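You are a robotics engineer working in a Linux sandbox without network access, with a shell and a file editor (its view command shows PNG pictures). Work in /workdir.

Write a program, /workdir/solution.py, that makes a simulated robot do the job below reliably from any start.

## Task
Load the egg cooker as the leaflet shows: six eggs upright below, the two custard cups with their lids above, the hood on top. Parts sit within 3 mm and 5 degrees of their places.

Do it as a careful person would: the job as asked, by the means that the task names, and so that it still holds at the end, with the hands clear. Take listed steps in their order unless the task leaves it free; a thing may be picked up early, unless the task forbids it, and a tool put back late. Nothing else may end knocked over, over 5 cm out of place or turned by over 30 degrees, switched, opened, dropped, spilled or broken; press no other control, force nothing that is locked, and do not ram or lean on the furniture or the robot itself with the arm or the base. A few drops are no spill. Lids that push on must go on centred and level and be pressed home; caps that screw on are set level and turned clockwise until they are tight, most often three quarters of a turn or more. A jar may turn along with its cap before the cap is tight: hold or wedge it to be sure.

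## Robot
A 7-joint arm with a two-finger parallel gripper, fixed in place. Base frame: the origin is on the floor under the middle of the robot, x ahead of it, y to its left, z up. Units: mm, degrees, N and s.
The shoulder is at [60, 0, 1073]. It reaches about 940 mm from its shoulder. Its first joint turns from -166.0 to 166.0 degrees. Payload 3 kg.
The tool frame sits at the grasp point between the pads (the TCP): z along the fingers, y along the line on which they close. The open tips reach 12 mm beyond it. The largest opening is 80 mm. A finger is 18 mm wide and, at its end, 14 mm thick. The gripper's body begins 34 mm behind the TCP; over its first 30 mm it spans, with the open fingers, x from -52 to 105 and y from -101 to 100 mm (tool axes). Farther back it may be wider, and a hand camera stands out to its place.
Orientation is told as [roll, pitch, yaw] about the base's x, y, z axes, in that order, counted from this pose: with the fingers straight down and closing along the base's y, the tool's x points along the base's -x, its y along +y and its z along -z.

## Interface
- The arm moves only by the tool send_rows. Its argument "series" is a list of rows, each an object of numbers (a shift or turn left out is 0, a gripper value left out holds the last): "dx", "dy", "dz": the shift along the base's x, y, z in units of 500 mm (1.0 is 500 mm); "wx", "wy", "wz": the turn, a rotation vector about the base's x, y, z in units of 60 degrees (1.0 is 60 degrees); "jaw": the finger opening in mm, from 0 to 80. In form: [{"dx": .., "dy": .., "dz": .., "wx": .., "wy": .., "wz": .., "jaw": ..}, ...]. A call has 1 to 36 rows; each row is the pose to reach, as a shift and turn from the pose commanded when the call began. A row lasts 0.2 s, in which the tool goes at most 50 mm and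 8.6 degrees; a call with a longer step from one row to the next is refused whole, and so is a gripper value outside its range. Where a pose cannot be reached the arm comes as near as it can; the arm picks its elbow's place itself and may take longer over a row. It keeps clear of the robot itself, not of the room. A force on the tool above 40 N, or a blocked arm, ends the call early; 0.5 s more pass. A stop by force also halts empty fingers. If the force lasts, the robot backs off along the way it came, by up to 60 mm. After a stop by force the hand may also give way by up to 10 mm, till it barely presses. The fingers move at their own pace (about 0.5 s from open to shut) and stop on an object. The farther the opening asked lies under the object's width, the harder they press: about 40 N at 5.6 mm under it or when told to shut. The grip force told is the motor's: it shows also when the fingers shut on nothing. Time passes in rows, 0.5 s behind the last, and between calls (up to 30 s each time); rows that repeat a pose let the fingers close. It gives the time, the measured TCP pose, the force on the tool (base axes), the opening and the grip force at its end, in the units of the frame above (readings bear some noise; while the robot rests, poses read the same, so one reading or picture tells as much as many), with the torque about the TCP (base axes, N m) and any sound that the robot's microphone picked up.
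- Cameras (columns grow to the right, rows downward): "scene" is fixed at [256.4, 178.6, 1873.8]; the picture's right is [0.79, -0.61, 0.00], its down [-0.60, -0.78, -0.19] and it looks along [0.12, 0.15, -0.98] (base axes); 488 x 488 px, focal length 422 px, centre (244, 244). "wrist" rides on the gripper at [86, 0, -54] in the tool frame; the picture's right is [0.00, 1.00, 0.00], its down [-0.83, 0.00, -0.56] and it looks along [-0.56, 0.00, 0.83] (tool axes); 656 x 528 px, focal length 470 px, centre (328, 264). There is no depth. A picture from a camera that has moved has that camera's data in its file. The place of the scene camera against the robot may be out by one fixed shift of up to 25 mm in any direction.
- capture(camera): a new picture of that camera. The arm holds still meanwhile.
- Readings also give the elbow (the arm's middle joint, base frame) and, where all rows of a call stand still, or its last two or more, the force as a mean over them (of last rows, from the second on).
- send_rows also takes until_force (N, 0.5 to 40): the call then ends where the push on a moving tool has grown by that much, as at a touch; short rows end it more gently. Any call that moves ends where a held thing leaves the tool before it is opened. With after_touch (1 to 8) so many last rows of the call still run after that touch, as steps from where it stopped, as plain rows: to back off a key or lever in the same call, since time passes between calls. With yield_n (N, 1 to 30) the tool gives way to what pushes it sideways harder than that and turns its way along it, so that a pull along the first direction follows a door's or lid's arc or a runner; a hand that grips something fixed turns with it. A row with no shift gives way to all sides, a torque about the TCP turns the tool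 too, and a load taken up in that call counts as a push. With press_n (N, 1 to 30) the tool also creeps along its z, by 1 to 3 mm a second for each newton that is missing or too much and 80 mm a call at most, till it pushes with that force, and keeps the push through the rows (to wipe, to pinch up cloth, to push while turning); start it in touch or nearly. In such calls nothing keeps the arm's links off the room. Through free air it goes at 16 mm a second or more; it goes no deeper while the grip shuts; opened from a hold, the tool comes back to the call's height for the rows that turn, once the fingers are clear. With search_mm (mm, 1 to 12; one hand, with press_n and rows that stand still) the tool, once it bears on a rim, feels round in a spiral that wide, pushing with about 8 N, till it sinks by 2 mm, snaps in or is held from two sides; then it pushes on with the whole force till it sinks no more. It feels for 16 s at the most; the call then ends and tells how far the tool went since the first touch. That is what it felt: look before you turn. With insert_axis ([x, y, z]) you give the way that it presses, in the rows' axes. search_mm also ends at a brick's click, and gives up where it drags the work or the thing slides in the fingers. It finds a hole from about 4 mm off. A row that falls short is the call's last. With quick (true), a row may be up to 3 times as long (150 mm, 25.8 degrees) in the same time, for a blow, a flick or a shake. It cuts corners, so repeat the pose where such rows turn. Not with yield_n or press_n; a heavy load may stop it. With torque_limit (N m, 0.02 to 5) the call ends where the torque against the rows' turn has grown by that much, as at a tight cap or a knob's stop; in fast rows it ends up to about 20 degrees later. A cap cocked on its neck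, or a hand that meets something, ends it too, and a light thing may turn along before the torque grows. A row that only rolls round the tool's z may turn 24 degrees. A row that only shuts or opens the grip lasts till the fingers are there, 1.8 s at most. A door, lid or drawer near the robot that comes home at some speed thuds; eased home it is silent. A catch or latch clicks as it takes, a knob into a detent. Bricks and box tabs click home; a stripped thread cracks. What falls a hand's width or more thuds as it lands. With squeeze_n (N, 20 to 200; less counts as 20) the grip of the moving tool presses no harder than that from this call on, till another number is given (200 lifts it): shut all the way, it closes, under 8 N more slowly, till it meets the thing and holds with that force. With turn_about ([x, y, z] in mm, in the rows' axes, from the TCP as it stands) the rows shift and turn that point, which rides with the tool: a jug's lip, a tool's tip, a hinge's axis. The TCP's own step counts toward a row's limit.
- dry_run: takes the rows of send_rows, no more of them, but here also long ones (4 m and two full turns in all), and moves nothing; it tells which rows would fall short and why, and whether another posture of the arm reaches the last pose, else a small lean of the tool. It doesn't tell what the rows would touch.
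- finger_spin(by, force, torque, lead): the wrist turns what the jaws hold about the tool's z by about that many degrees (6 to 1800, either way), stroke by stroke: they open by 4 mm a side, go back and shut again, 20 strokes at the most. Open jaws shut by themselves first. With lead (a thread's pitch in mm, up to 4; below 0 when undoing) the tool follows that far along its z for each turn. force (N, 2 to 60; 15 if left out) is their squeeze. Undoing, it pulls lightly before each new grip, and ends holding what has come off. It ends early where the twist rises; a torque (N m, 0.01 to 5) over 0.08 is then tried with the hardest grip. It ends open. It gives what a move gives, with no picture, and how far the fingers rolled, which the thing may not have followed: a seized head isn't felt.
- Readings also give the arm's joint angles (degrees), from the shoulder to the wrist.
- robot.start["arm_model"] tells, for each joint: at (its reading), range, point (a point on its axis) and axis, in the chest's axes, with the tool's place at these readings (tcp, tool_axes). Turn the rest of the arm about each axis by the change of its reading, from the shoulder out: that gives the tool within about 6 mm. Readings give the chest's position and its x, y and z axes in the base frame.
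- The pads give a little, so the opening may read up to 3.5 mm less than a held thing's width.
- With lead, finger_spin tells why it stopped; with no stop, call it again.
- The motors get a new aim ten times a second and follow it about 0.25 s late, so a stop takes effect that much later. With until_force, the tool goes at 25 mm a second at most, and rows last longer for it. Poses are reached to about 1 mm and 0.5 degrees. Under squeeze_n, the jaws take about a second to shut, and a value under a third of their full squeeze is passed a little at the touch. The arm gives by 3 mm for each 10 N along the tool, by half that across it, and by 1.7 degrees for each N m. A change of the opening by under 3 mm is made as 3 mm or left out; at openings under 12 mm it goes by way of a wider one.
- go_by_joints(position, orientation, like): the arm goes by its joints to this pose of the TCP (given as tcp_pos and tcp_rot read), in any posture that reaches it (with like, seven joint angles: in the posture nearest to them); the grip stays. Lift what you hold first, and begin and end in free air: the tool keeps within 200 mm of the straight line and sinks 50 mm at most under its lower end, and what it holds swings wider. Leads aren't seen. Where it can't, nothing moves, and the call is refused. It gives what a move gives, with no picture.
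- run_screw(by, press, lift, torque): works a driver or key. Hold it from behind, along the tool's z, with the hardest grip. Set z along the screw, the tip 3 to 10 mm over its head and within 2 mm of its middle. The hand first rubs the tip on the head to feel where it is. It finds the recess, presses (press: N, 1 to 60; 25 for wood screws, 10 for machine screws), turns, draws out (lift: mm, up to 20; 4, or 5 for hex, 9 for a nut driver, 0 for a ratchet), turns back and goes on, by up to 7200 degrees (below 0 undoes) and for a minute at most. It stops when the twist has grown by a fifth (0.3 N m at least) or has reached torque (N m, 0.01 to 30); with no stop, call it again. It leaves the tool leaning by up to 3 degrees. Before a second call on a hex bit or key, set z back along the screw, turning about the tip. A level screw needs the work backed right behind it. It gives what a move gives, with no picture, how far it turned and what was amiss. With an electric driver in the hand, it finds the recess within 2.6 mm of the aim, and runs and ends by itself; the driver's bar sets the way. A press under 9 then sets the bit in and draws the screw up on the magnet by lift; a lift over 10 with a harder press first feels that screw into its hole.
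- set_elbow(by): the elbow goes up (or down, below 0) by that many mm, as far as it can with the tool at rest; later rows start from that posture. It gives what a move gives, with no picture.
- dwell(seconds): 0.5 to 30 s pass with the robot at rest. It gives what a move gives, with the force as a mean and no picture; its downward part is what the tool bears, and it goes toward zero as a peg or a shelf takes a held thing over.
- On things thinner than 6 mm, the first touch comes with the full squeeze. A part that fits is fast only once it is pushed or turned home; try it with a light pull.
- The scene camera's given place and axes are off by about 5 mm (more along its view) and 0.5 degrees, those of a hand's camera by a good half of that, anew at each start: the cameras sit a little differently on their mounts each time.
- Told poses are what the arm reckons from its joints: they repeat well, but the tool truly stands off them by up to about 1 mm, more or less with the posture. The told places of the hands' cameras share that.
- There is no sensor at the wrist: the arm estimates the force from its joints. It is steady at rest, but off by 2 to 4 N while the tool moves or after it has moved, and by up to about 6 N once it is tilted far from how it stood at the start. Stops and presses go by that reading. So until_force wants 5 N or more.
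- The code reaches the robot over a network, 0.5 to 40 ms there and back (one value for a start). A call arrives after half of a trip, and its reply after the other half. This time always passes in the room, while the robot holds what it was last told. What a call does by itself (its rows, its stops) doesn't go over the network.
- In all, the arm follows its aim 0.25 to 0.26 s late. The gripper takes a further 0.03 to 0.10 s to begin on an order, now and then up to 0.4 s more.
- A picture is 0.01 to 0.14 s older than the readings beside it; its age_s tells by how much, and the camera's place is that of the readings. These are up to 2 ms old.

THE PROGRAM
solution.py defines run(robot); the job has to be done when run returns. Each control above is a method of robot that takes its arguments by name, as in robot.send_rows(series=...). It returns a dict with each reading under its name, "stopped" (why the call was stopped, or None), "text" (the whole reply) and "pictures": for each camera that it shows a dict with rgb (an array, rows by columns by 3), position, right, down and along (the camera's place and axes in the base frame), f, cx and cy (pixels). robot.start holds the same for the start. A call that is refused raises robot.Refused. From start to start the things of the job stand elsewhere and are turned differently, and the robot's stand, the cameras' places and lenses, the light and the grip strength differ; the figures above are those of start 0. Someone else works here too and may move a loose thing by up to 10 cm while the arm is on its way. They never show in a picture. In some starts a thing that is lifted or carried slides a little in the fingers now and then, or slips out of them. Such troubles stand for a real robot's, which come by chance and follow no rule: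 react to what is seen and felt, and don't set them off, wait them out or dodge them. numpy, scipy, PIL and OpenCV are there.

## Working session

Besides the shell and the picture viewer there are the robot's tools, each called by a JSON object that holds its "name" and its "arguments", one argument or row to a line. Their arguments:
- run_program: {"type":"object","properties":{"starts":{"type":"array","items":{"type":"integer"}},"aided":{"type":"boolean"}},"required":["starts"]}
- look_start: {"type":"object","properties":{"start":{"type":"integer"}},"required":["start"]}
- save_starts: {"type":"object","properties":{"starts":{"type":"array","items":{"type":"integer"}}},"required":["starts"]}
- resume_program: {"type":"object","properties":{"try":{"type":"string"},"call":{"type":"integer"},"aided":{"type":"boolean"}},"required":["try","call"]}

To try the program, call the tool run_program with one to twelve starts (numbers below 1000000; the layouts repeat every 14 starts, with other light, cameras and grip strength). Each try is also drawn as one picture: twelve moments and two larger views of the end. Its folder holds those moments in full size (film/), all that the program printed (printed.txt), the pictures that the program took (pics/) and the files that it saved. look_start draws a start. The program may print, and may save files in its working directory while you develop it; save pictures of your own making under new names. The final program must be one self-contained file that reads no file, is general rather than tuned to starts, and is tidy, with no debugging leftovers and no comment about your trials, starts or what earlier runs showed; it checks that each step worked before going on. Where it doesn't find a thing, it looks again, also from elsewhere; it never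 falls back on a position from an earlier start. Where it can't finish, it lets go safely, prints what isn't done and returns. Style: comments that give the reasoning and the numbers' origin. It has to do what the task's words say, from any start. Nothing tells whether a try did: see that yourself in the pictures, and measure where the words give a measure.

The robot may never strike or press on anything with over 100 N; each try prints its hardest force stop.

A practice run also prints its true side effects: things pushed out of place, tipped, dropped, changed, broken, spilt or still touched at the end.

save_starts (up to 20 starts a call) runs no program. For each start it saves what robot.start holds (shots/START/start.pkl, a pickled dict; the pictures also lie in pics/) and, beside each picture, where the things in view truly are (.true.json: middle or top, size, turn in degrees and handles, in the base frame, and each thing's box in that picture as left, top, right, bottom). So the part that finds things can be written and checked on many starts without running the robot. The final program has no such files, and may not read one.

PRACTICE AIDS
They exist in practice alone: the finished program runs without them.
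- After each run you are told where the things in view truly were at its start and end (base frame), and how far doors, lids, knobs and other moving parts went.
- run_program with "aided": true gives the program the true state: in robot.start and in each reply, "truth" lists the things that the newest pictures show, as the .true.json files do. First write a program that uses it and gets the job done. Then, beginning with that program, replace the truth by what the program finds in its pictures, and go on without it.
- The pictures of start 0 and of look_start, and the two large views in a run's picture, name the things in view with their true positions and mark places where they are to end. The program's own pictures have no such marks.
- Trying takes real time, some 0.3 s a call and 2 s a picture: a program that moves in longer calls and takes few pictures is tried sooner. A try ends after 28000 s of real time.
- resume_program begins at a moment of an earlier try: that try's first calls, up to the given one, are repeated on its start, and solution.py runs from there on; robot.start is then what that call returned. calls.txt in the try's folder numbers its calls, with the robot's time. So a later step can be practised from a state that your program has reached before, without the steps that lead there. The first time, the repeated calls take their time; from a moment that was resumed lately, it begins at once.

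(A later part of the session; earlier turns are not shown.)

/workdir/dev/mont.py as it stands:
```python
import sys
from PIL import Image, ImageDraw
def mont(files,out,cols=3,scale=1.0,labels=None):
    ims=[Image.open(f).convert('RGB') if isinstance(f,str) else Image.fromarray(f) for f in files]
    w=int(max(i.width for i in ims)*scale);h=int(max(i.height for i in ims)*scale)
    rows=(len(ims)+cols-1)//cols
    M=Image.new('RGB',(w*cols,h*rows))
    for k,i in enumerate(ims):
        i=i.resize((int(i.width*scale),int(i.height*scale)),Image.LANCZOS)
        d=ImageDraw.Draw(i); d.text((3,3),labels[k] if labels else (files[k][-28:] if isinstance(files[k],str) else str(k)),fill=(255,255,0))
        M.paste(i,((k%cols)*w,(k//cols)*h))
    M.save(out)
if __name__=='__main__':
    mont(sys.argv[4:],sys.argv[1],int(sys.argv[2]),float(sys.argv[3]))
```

```bash
cd /workdir; ls -R runs/003_start0 | head -70; head -c 2500 runs/003_start0/printed.txt; cat runs/003_start0/calls.txt | head; python3 - <<'E'
from PIL import Image
import glob,sys
sys.path.insert(0,'dev')
from mont import mont
import numpy as np
fs=sorted(glob.glob('runs/003_start0/pics/*wrist.png'))
print(fs)
mont([np.array(Image.open(f).convert('RGB').rotate(180)) for f in fs[1:10]],'view/a.png',3,1)
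E
```

```text
runs/003_start0:
calls.txt
film
film.png
pics
printed.txt
solution.py

runs/003_start0/film:
00_0s.png
01_0s.png
02_6s.png
03_6s.png
04_12s.png
05_12s.png
06_18s.png
07_18s.png
08_21s.png
09_21s.png
10_21s.png
11_21s.png

runs/003_start0/pics:
000_scene.json
000_scene.png
000_wrist.json
000_wrist.png
002_wrist.json
002_wrist.png
004_wrist.json
004_wrist.png
007_wrist.json
007_wrist.png
009_wrist.json
009_wrist.png
011_wrist.json
011_wrist.png
013_wrist.json
013_wrist.png
016_wrist.json
016_wrist.png
018_wrist.json
018_wrist.png
020_wrist.json
020_wrist.png
022_wrist.json
022_wrist.png
025_wrist.json
025_wrist.png
027_wrist.json
027_wrist.png
029_scene.json
029_scene.png
['Refused', 'start']
[{'name': 'egg rack', 'centre': [53.0, 583.0, 769.0], 'size': [190.0, 126.0, 42.0], 'yaw': 142.0, 'tilt': 0, 'foot_top_z': [748.0, 790.0]}, {'name': 'egg', 'centre': [390.0, 185.0, 776.0], 'size': [43.0, 43.0, 56.0], 'yaw': 98.0, 'tilt': 0, 'foot_top_z': [748.0, 804.0]}, {'name': 'egg', 'centre': [521.0, 199.0, 782.0], 'size': [43.0, 43.0, 56.0], 'yaw': -45.0, 'tilt': 0, 'foot_top_z': [754.0, 810.0]}, {'name': 'egg', 'centre': [745.0, 99.0, 762.0], 'size': [43.0, 43.0, 56.0], 'yaw': -3.0, 'tilt': 85, 'foot_top_z': [733.0, 791.0]}, {'name': 'egg', 'centre': [608.0, 375.0, 776.0], 'size': [43.0, 43.0, 56.0], 'yaw': 108.0, 'tilt': 0, 'foot_top_z': [748.0, 804.0]}, {'name': 'egg', 'centre': [570.0, 6.0, 776.0], 'size': [43.0, 43.0, 56.0], 'yaw': 46.0, 'tilt': 0, 'foot_top_z': [748.0, 804.0]}, {'name': 'egg', 'centre': [609.0, 111.0, 782.0], 'size': [43.0, 43.0, 56.0], 'yaw': -45.0, 'tilt': 0, 'foot_top_z': [754.0, 810.0]}, {'name': 'steam collar', 'centre': [233.0, 784.0, 778.0], 'size': [202.0, 138.0, 63.0], 'yaw': 175.0, 'tilt': 4, 'foot_top_z': [740.0, 815.0]}, {'name':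 'cup shelf', 'centre': [310.0, 352.0, 766.0], 'size': [194.0, 130.0, 36.0], 'yaw': -45.0, 'tilt': 0, 'foot_top_z': [748.0, 784.0]}, {'name': 'custard cup', 'centre': [320.0, 589.0, 768.0], 'size': [56.0, 56.0, 40.0], 'yaw': -45.0, 'tilt': 0, 'foot_top_z': [748.0, 788.0]}, {'name': 'cup lid', 'centre': [153.0, 403.0, 760.0], 'size': [57.0, 57.0, 26.0], 'yaw': -122.0, 'tilt': 20, 'foot_top_z': [736.0, 784.0]}, {'name': 'custard cup', 'centre': [510.0, 323.0, 768.0], 'size': [56.0, 56.0, 40.0], 'yaw': -24.0, 'tilt': 0, 'foot_top_z': [748.0, 788.0]}, {'name': 'cup lid', 'centre': [453.0, 242.0, 761.0], 'size': [57.0, 57.0, 26.0], 'yaw': 51.0, 'tilt': 0, 'foot_top_z': [748.0, 774.0]}, {'name': 'steam hood', 'centre': [742.0, 288.0, 793.0], 'size': [194.0, 130.0, 91.0], 'yaw': 29.0, 'tilt': 0, 'foot_top_z': [748.0, 839.0]}, {'name': 'black work board', 'centre': [380.0, 423.0, 752.0], 'size': [870.0, 340.0, 25.0], 'yaw': -45.0, 'tilt': 0, 'foot_top_z': [740.0, 765.0]}, {'name': 'egg cooker', 'centre': [420.0, 462.0, 778.0], 'size': [214.0, 158.0, 60.0], 'yaw': -45.0, 'tilt': 0, 'foot_top_z': [748.0, 808.0]}]
clock: 2.5
tcp_pos: [434.8, 475.8, 1050.4]
tcp_rot: [0.2, -15.0, 45.0]
force: [-0.3, -0.3, 1.0]
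moment: [0.05, 0.03, -0.18]
finger_gap: 80.1
finger_force: 0.1
joint angles: [62.4, 4.4, -10.5, 120.9, -1.3, 40.0, 8.0]
elbow: [122.0, 86.0, 1381.9]
joints allow a turn about th1 2.5 s send_rows
2 2.5 s capture
3 4.2 s send_rows
4 4.2 s capture
5 5.5 s send_rows
6 5.5 s capture
7 6.9 s send_rows
8 6.9 s capture
9 8.9 s send_rows
10 9.0 s capture
['runs/003_start0/pics/000_wrist.png', 'runs/003_start0/pics/002_wrist.png', 'runs/003_start0/pics/004_wrist.png', 'runs/003_start0/pics/007_wrist.png', 'runs/003_start0/pics/009_wrist.png', 'runs/003_start0/pics/011_wrist.png', 'runs/003_start0/pics/013_wrist.png', 'runs/003_start0/pics/016_wrist.png', 'runs/003_start0/pics/018_wrist.png', 'runs/003_start0/pics/020_wrist.png', 'runs/003_start0/pics/022_wrist.png', 'runs/003_start0/pics/025_wrist.png', 'runs/003_start0/pics/027_wrist.png']
```

View /workdir/view/a.png

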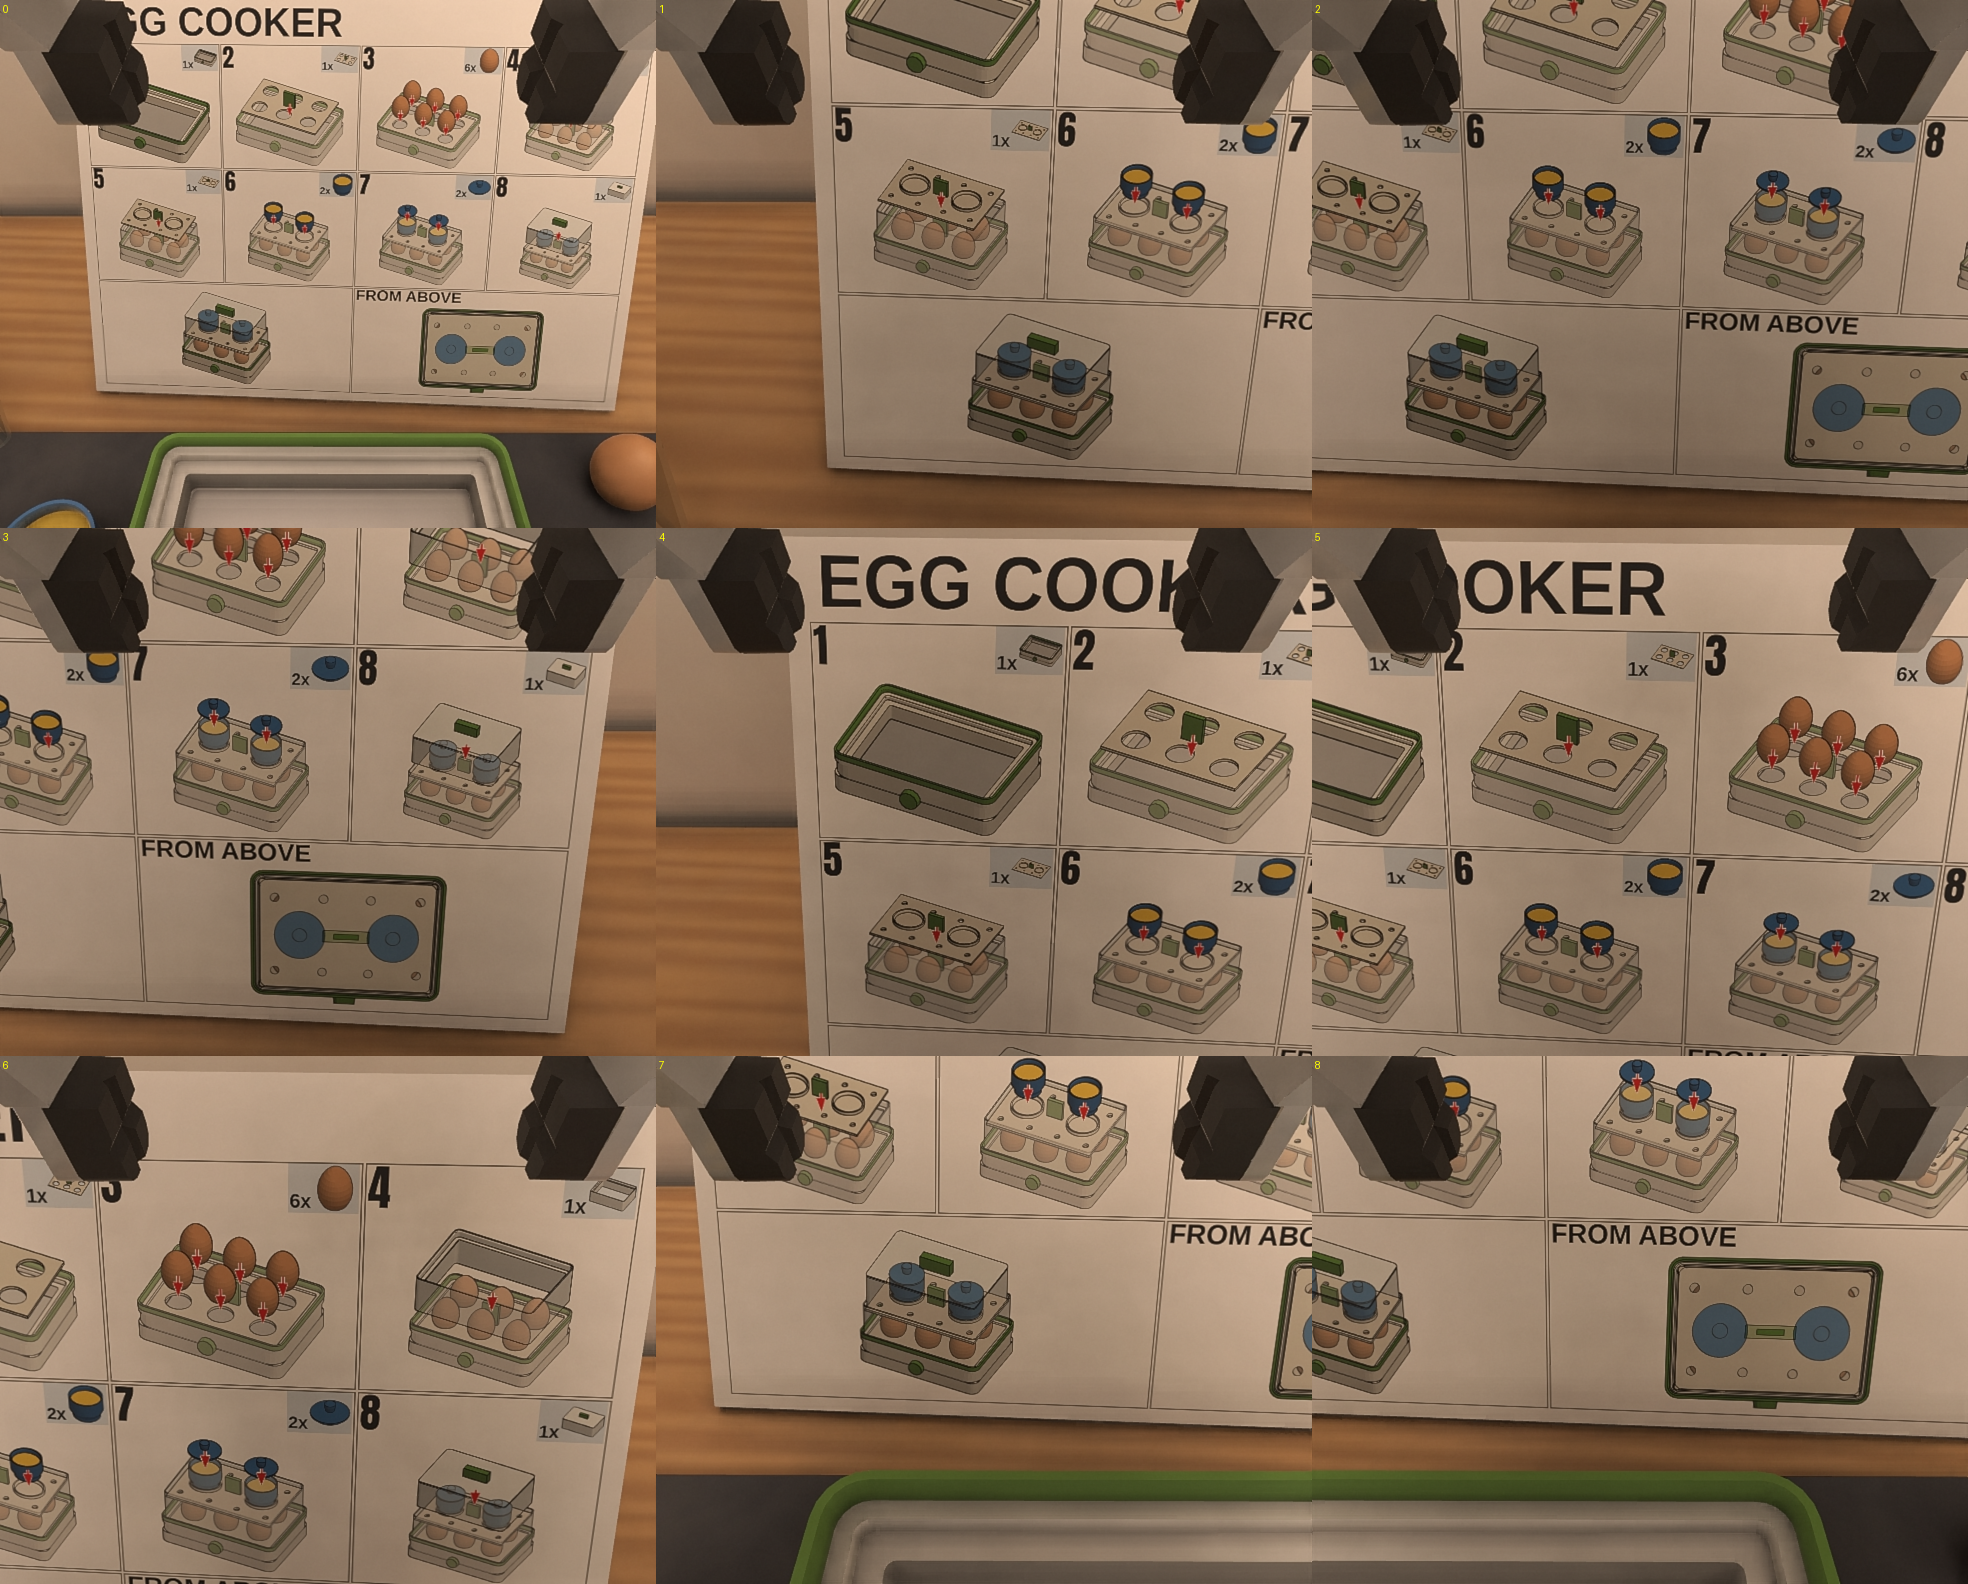

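```bash
cd /workdir; cat > dev/armlib.py <<'E'
import numpy as np, pickle
from scipy.spatial.transform import Rotation as Rot
R0=np.diag([-1.,1,-1])
def rpy(r): return Rot.from_euler('xyz',r,degrees=True).as_matrix()@R0
class Arm:
    def __init__(s,robot):
        s.r=robot; s.last=robot.start
        s.p=np.array(s.last['tcp_pos'],float); s.R=rpy(s.last['tcp_rot'])
    def move(s,p,R=None,jaw=None,step=45,astep=8,hold=2,**kw):
        p=np.array(p,float); R=s.R if R is None else R
        while True:
            d=p-s.p; w=Rot.from_matrix(R@s.R.T).as_rotvec(degrees=True)
            n=max(1,int(np.ceil(max(np.linalg.norm(d)/step,np.linalg.norm(w)/astep))))
            m=min(n,36-hold)
            rows=[]
            for i in list(range(1,m+1))+[m]*hold:
                f=i/n
                row=dict(zip(['dx','dy','dz','wx','wy','wz'],map(float,list(d*f/500)+list(w*f/60))))
                if jaw is not None: row['jaw']=jaw
                rows.append(row)
            s.last=s.r.send_rows(series=rows,**kw)
            s.p=s.p+d*m/n; s.R=Rot.from_rotvec(w*m/n,degrees=True).as_matrix()@s.R
            if m==n or s.last['stopped']: break
        l=s.last
        print('mv',np.round(s.p,1),l['tcp_pos'],l['tcp_rot'],'F',l['force'],'gap',l['finger_gap'],l['finger_force'],l['joint angles'],l['stopped'] or '')
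        return s.last
    def campose(s,target,dist,az,el):
        # camera looks at target, heading az, depression el
        R=rpy([0,el-55.8,az])
        al=R@np.array([-.5623,0,.827])
        c=np.array(target)-dist*al
        return c-R@np.array([86,0,-54.]),R
E
cat dev/armlib.py > solution.py; cat >> solution.py <<'E'
def run(robot):
    a=Arm(robot)
    def snap():
        r=robot.capture(camera='wrist')
    def look(t,d,az,el):
        p,R=a.campose(t,d,az,el)
        a.move([a.p[0],a.p[1],max(a.p[2],930)])
        a.move([p[0],p[1],max(p[2],930)],R)
        a.move(p,R); snap()
    for t,d,az,el in [
      ([53,583,769],260,80,80),([53,583,769],240,60,40),([53,583,769],240,140,45),
      ([233,784,778],300,75,55),([233,784,778],260,85,35),([233,784,778],260,30,40),([150,775,790],170,85,40),([315,765,790],170,75,40),([230,715,800],170,85,50),
      ([320,589,768],170,60,80),([320,589,768],170,90,35),
      ([153,403,760],150,60,75),([153,403,760],170,100,40),
      ([310,352,766],240,45,85),([310,352,766],220,45,40),([310,352,766],220,0,45),
      ([420,462,790],260,45,85),([420,462,790],240,0,55),([420,462,790],240,90,50),([350,530,790],140,110,50),
      ([453,242,761],130,20,75),([453,242,761],150,20,35),
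      ([608,375,776],170,30,30),
      ([742,288,793],300,25,45),([742,288,793],260,-10,35),([742,288,793],260,60,35),
      ([745,99,762],160,0,55),([745,99,762],160,50,45),([565,155,770],260,0,70),
      ]: look(t,d,az,el)
E
```

```text
(no output)
```

{"name": "run_program", "arguments": {
  "starts": [0],
  "aided": true
}}

```text
start 0: the program ran to its end; ended at 140 s after 116 calls; force stops 0; side effects: none; picture: runs/004_start0/film.png
truly, at the start (base frame, mm): egg rack middle [53.0, 583.0, 769.0], turned 142.0 degrees; egg middle [390.0, 185.0, 776.0], turned 98.0 degrees; egg middle [521.0, 199.0, 782.0], turned -45.0 degrees; egg middle [745.0, 99.0, 762.0], turned -3.0 degrees; egg middle [608.0, 375.0, 776.0], turned 108.0 degrees; egg middle [570.0, 6.0, 776.0], turned 46.0 degrees; egg middle [609.0, 111.0, 782.0], turned -45.0 degrees; steam collar middle [233.0, 784.0, 778.0], turned 175.0 degrees; cup shelf middle [310.0, 352.0, 766.0], turned -45.0 degrees; custard cup middle [320.0, 589.0, 768.0], turned -45.0 degrees; cup lid middle [153.0, 403.0, 760.0], turned -122.0 degrees; custard cup middle [510.0, 323.0, 768.0], turned -24.0 degrees; cup lid middle [453.0, 242.0, 761.0], turned 51.0 degrees; steam hood middle [742.0, 288.0, 793.0], turned 29.0 degrees; black work board middle [380.0, 423.0, 752.0], turned -45.0 degrees; egg cooker middle [420.0, 462.0, 778.0], turned -45.0 degrees
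truly, at the end (base frame, mm): egg rack middle [53.0, 583.0, 769.0], turned 142.0 degrees; egg middle [390.0, 185.0, 776.0], turned 98.0 degrees; egg middle [521.0, 199.0, 782.0], turned -46.0 degrees; egg middle [745.0, 99.0, 762.0], turned -3.0 degrees; egg middle [608.0, 375.0, 776.0], turned 108.0 degrees; egg middle [570.0, 6.0, 776.0], turned 46.0 degrees; egg middle [609.0, 111.0, 782.0], turned -45.0 degrees; steam collar middle [233.0, 784.0, 778.0], turned 175.0 degrees; cup shelf middle [310.0, 352.0, 766.0], turned -45.0 degrees; custard cup middle [320.0, 589.0, 768.0], turned -45.0 degrees; cup lid middle [153.0, 403.0, 760.0], turned -122.0 degrees; custard cup middle [510.0, 323.0, 768.0], turned -24.0 degrees; cup lid middle [453.0, 242.0, 761.0], turned 51.0 degrees; steam hood middle [742.0, 288.0, 793.0], turned 29.0 degrees; black work board middle [380.0, 423.0, 752.0], turned -45.0 degrees; egg cooker middle [420.0, 462.0, 778.0], turned -45.0 degrees
68.0, 351.8, 930.3] [0.0, -25.7, 29.8] F [0.3, 0.3, 1.4] gap 80.1 0.1 [33.6, 16.4, 0.1, 129.8, -11.5, 8.3, 14.8] 
mv [635.4 238.3 968.2] [635.4, 238.8, 968.8] [-0.1, -10.7, 25.0] F [0.2, 1.1, 1.0] gap 80.1 0.0 [19.1, 14.9, 3.5, 118.0, -0.9, 36.4, -1.9] 
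mv [635.4 238.3 968.2] [635.4, 238.9, 968.7] [-0.2, -10.7, 25.0] F [0.2, 1.1, 1.0] gap 80.1 0.0 [19.1, 14.9, 3.4, 118.1, -0.9, 36.4, -1.9] 
mv [635.4 238.3 968.2] [635.4, 238.9, 968.7] [-0.2, -10.7, 25.0] F [0.2, 1.1, 0.9] gap 80.1 0.0 [19.1, 14.9, 3.4, 118.1, -0.9, 36.4, -1.9] 
mv [630.3 307.7 930. ] [630.4, 307.5, 930.2] [0.1, -20.9, -10.1] F [-1.3, 0.1, 1.9] gap 80.1 0.0 [39.2, 21.6, -10.2, 116.8, -21.2, 27.3, 58.0] 
mv [630.3 307.7 922.1] [630.7, 307.6, 922.0] [0.1, -20.9, -10.1] F [-0.8, 0.7, 2.8] gap 80.1 0.1 [39.2, 22.5, -10.3, 116.8, -21.4, 26.4, 58.3] 
mv [630.3 307.7 930. ] [630.9, 307.8, 929.9] [0.1, -20.9, -10.1] F [1.6, -1.5, 1.1] gap 80.1 0.1 [39.2, 21.7, -10.2, 116.7, -21.2, 27.3, 57.9] 
mv [685.3 189.7 930. ] [685.1, 189.5, 929.9] [0.1, -20.9, 59.7] F [1.4, -1.6, 2.7] gap 80.1 0.2 [-13.6, 25.5, 30.0, 115.3, 6.0, 28.1, -52.3] 
mv [685.3 189.7 922.1] [685.0, 189.6, 922.1] [0.1, -20.8, 59.7] F [0.8, -1.2, 0.7] gap 80.1 0.1 [-13.3, 26.3, 29.7, 115.4, 5.7, 27.2, -52.3] 
mv [685.3 189.7 930. ] [685.1, 189.7, 929.4] [0.1, -20.9, 59.7] F [-0.3, -2.1, 2.2] gap 80.1 0.2 [-13.6, 25.5, 30.0, 115.3, 6.0, 28.1, -52.3] 
mv [739.9  99.  930. ] [740.4, 99.4, 930.3] [0.0, -0.7, -0.1] F [0.8, -0.1, -0.5] gap 80.1 0.2 [3.8, 32.4, 5.4, 93.9, -3.7, 53.2, 10.6] 
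mv [739.9  99.  840.3] [739.7, 99.0, 840.6] [0.0, -0.7, -0.1] F [1.3, -0.8, 2.2] gap 80.1 0.0 [4.3, 40.4, 4.7, 94.9, -4.5, 44.1, 11.1] 
mv [739.9  99.  930. ] [740.2, 99.5, 930.0] [0.0, -0.8, -0.1] F [1.5, 0.4, 1.4] gap 80.1 0.1 [4.0, 32.3, 5.2, 94.0, -3.6, 53.1, 10.5] 
mv [733.1  84.8 930. ] [733.1, 85.3, 930.1] [-0.1, -10.6, 49.8] F [0.4, 0.5, 1.9] gap 80.1 0.0 [-10.0, 29.0, 17.7, 103.4, -1.7, 41.1, -43.6] 
mv [733.1  84.8 838.2] [733.5, 85.1, 838.6] [0.0, -10.6, 49.7] F [1.0, 0.9, 1.0] gap 80.1 0.1 [-8.3, 38.3, 15.7, 103.5, -3.8, 31.9, -43.2] 
mv [733.1  84.8 930. ] [733.3, 85.1, 930.7] [-0.1, -10.6, 49.7] F [1.0, -1.1, 1.4] gap 80.1 0.1 [-10.0, 29.0, 17.7, 103.3, -1.6, 41.2, -43.6] 
mv [546.1 155.  940.9] [545.9, 154.7, 941.2] [0.0, 14.2, 0.1] F [-0.3, 0.6, 0.4] gap 80.1 0.2 [3.6, 10.7, 13.1, 123.3, 1.8, 59.9, 15.6] 
mv [546.1 155.  940.9] [546.0, 154.7, 941.0] [0.0, 14.2, 0.1] F [-0.3, 0.6, 0.3] gap 80.1 0.0 [3.6, 10.8, 13.1, 123.3, 1.9, 59.9, 15.6]
```

```bash
cd /workdir; cat > dev/show.py <<'E'
import sys,glob
sys.path.insert(0,'/workdir/dev')
from mont import mont
import numpy as np
from PIL import Image
# show.py run out cols scale i0 i1
run,out,cols,sc=sys.argv[1],sys.argv[2],int(sys.argv[3]),float(sys.argv[4])
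fs=sorted(glob.glob(f'/workdir/runs/{run}*/pics/*wrist.png'))
if ',' in sys.argv[5]: fs=[f for n in sys.argv[5].split(',') if n for f in fs if int(f.split('/')[-1].split('_')[0])==int(n)]
else: fs=fs[int(sys.argv[5]):int(sys.argv[6])]
mont([np.array(Image.open(f).convert('RGB').rotate(180)) for f in fs],'/workdir/view/'+out+'.png',cols,sc,[f.split('/')[-1] for f in fs])
E
python3 dev/show.py 004 a 3 1 1 10; python3 dev/show.py 004 b 3 1 10 19; python3 dev/show.py 004 c 3 1 19 31
```

```text
(no output)
```

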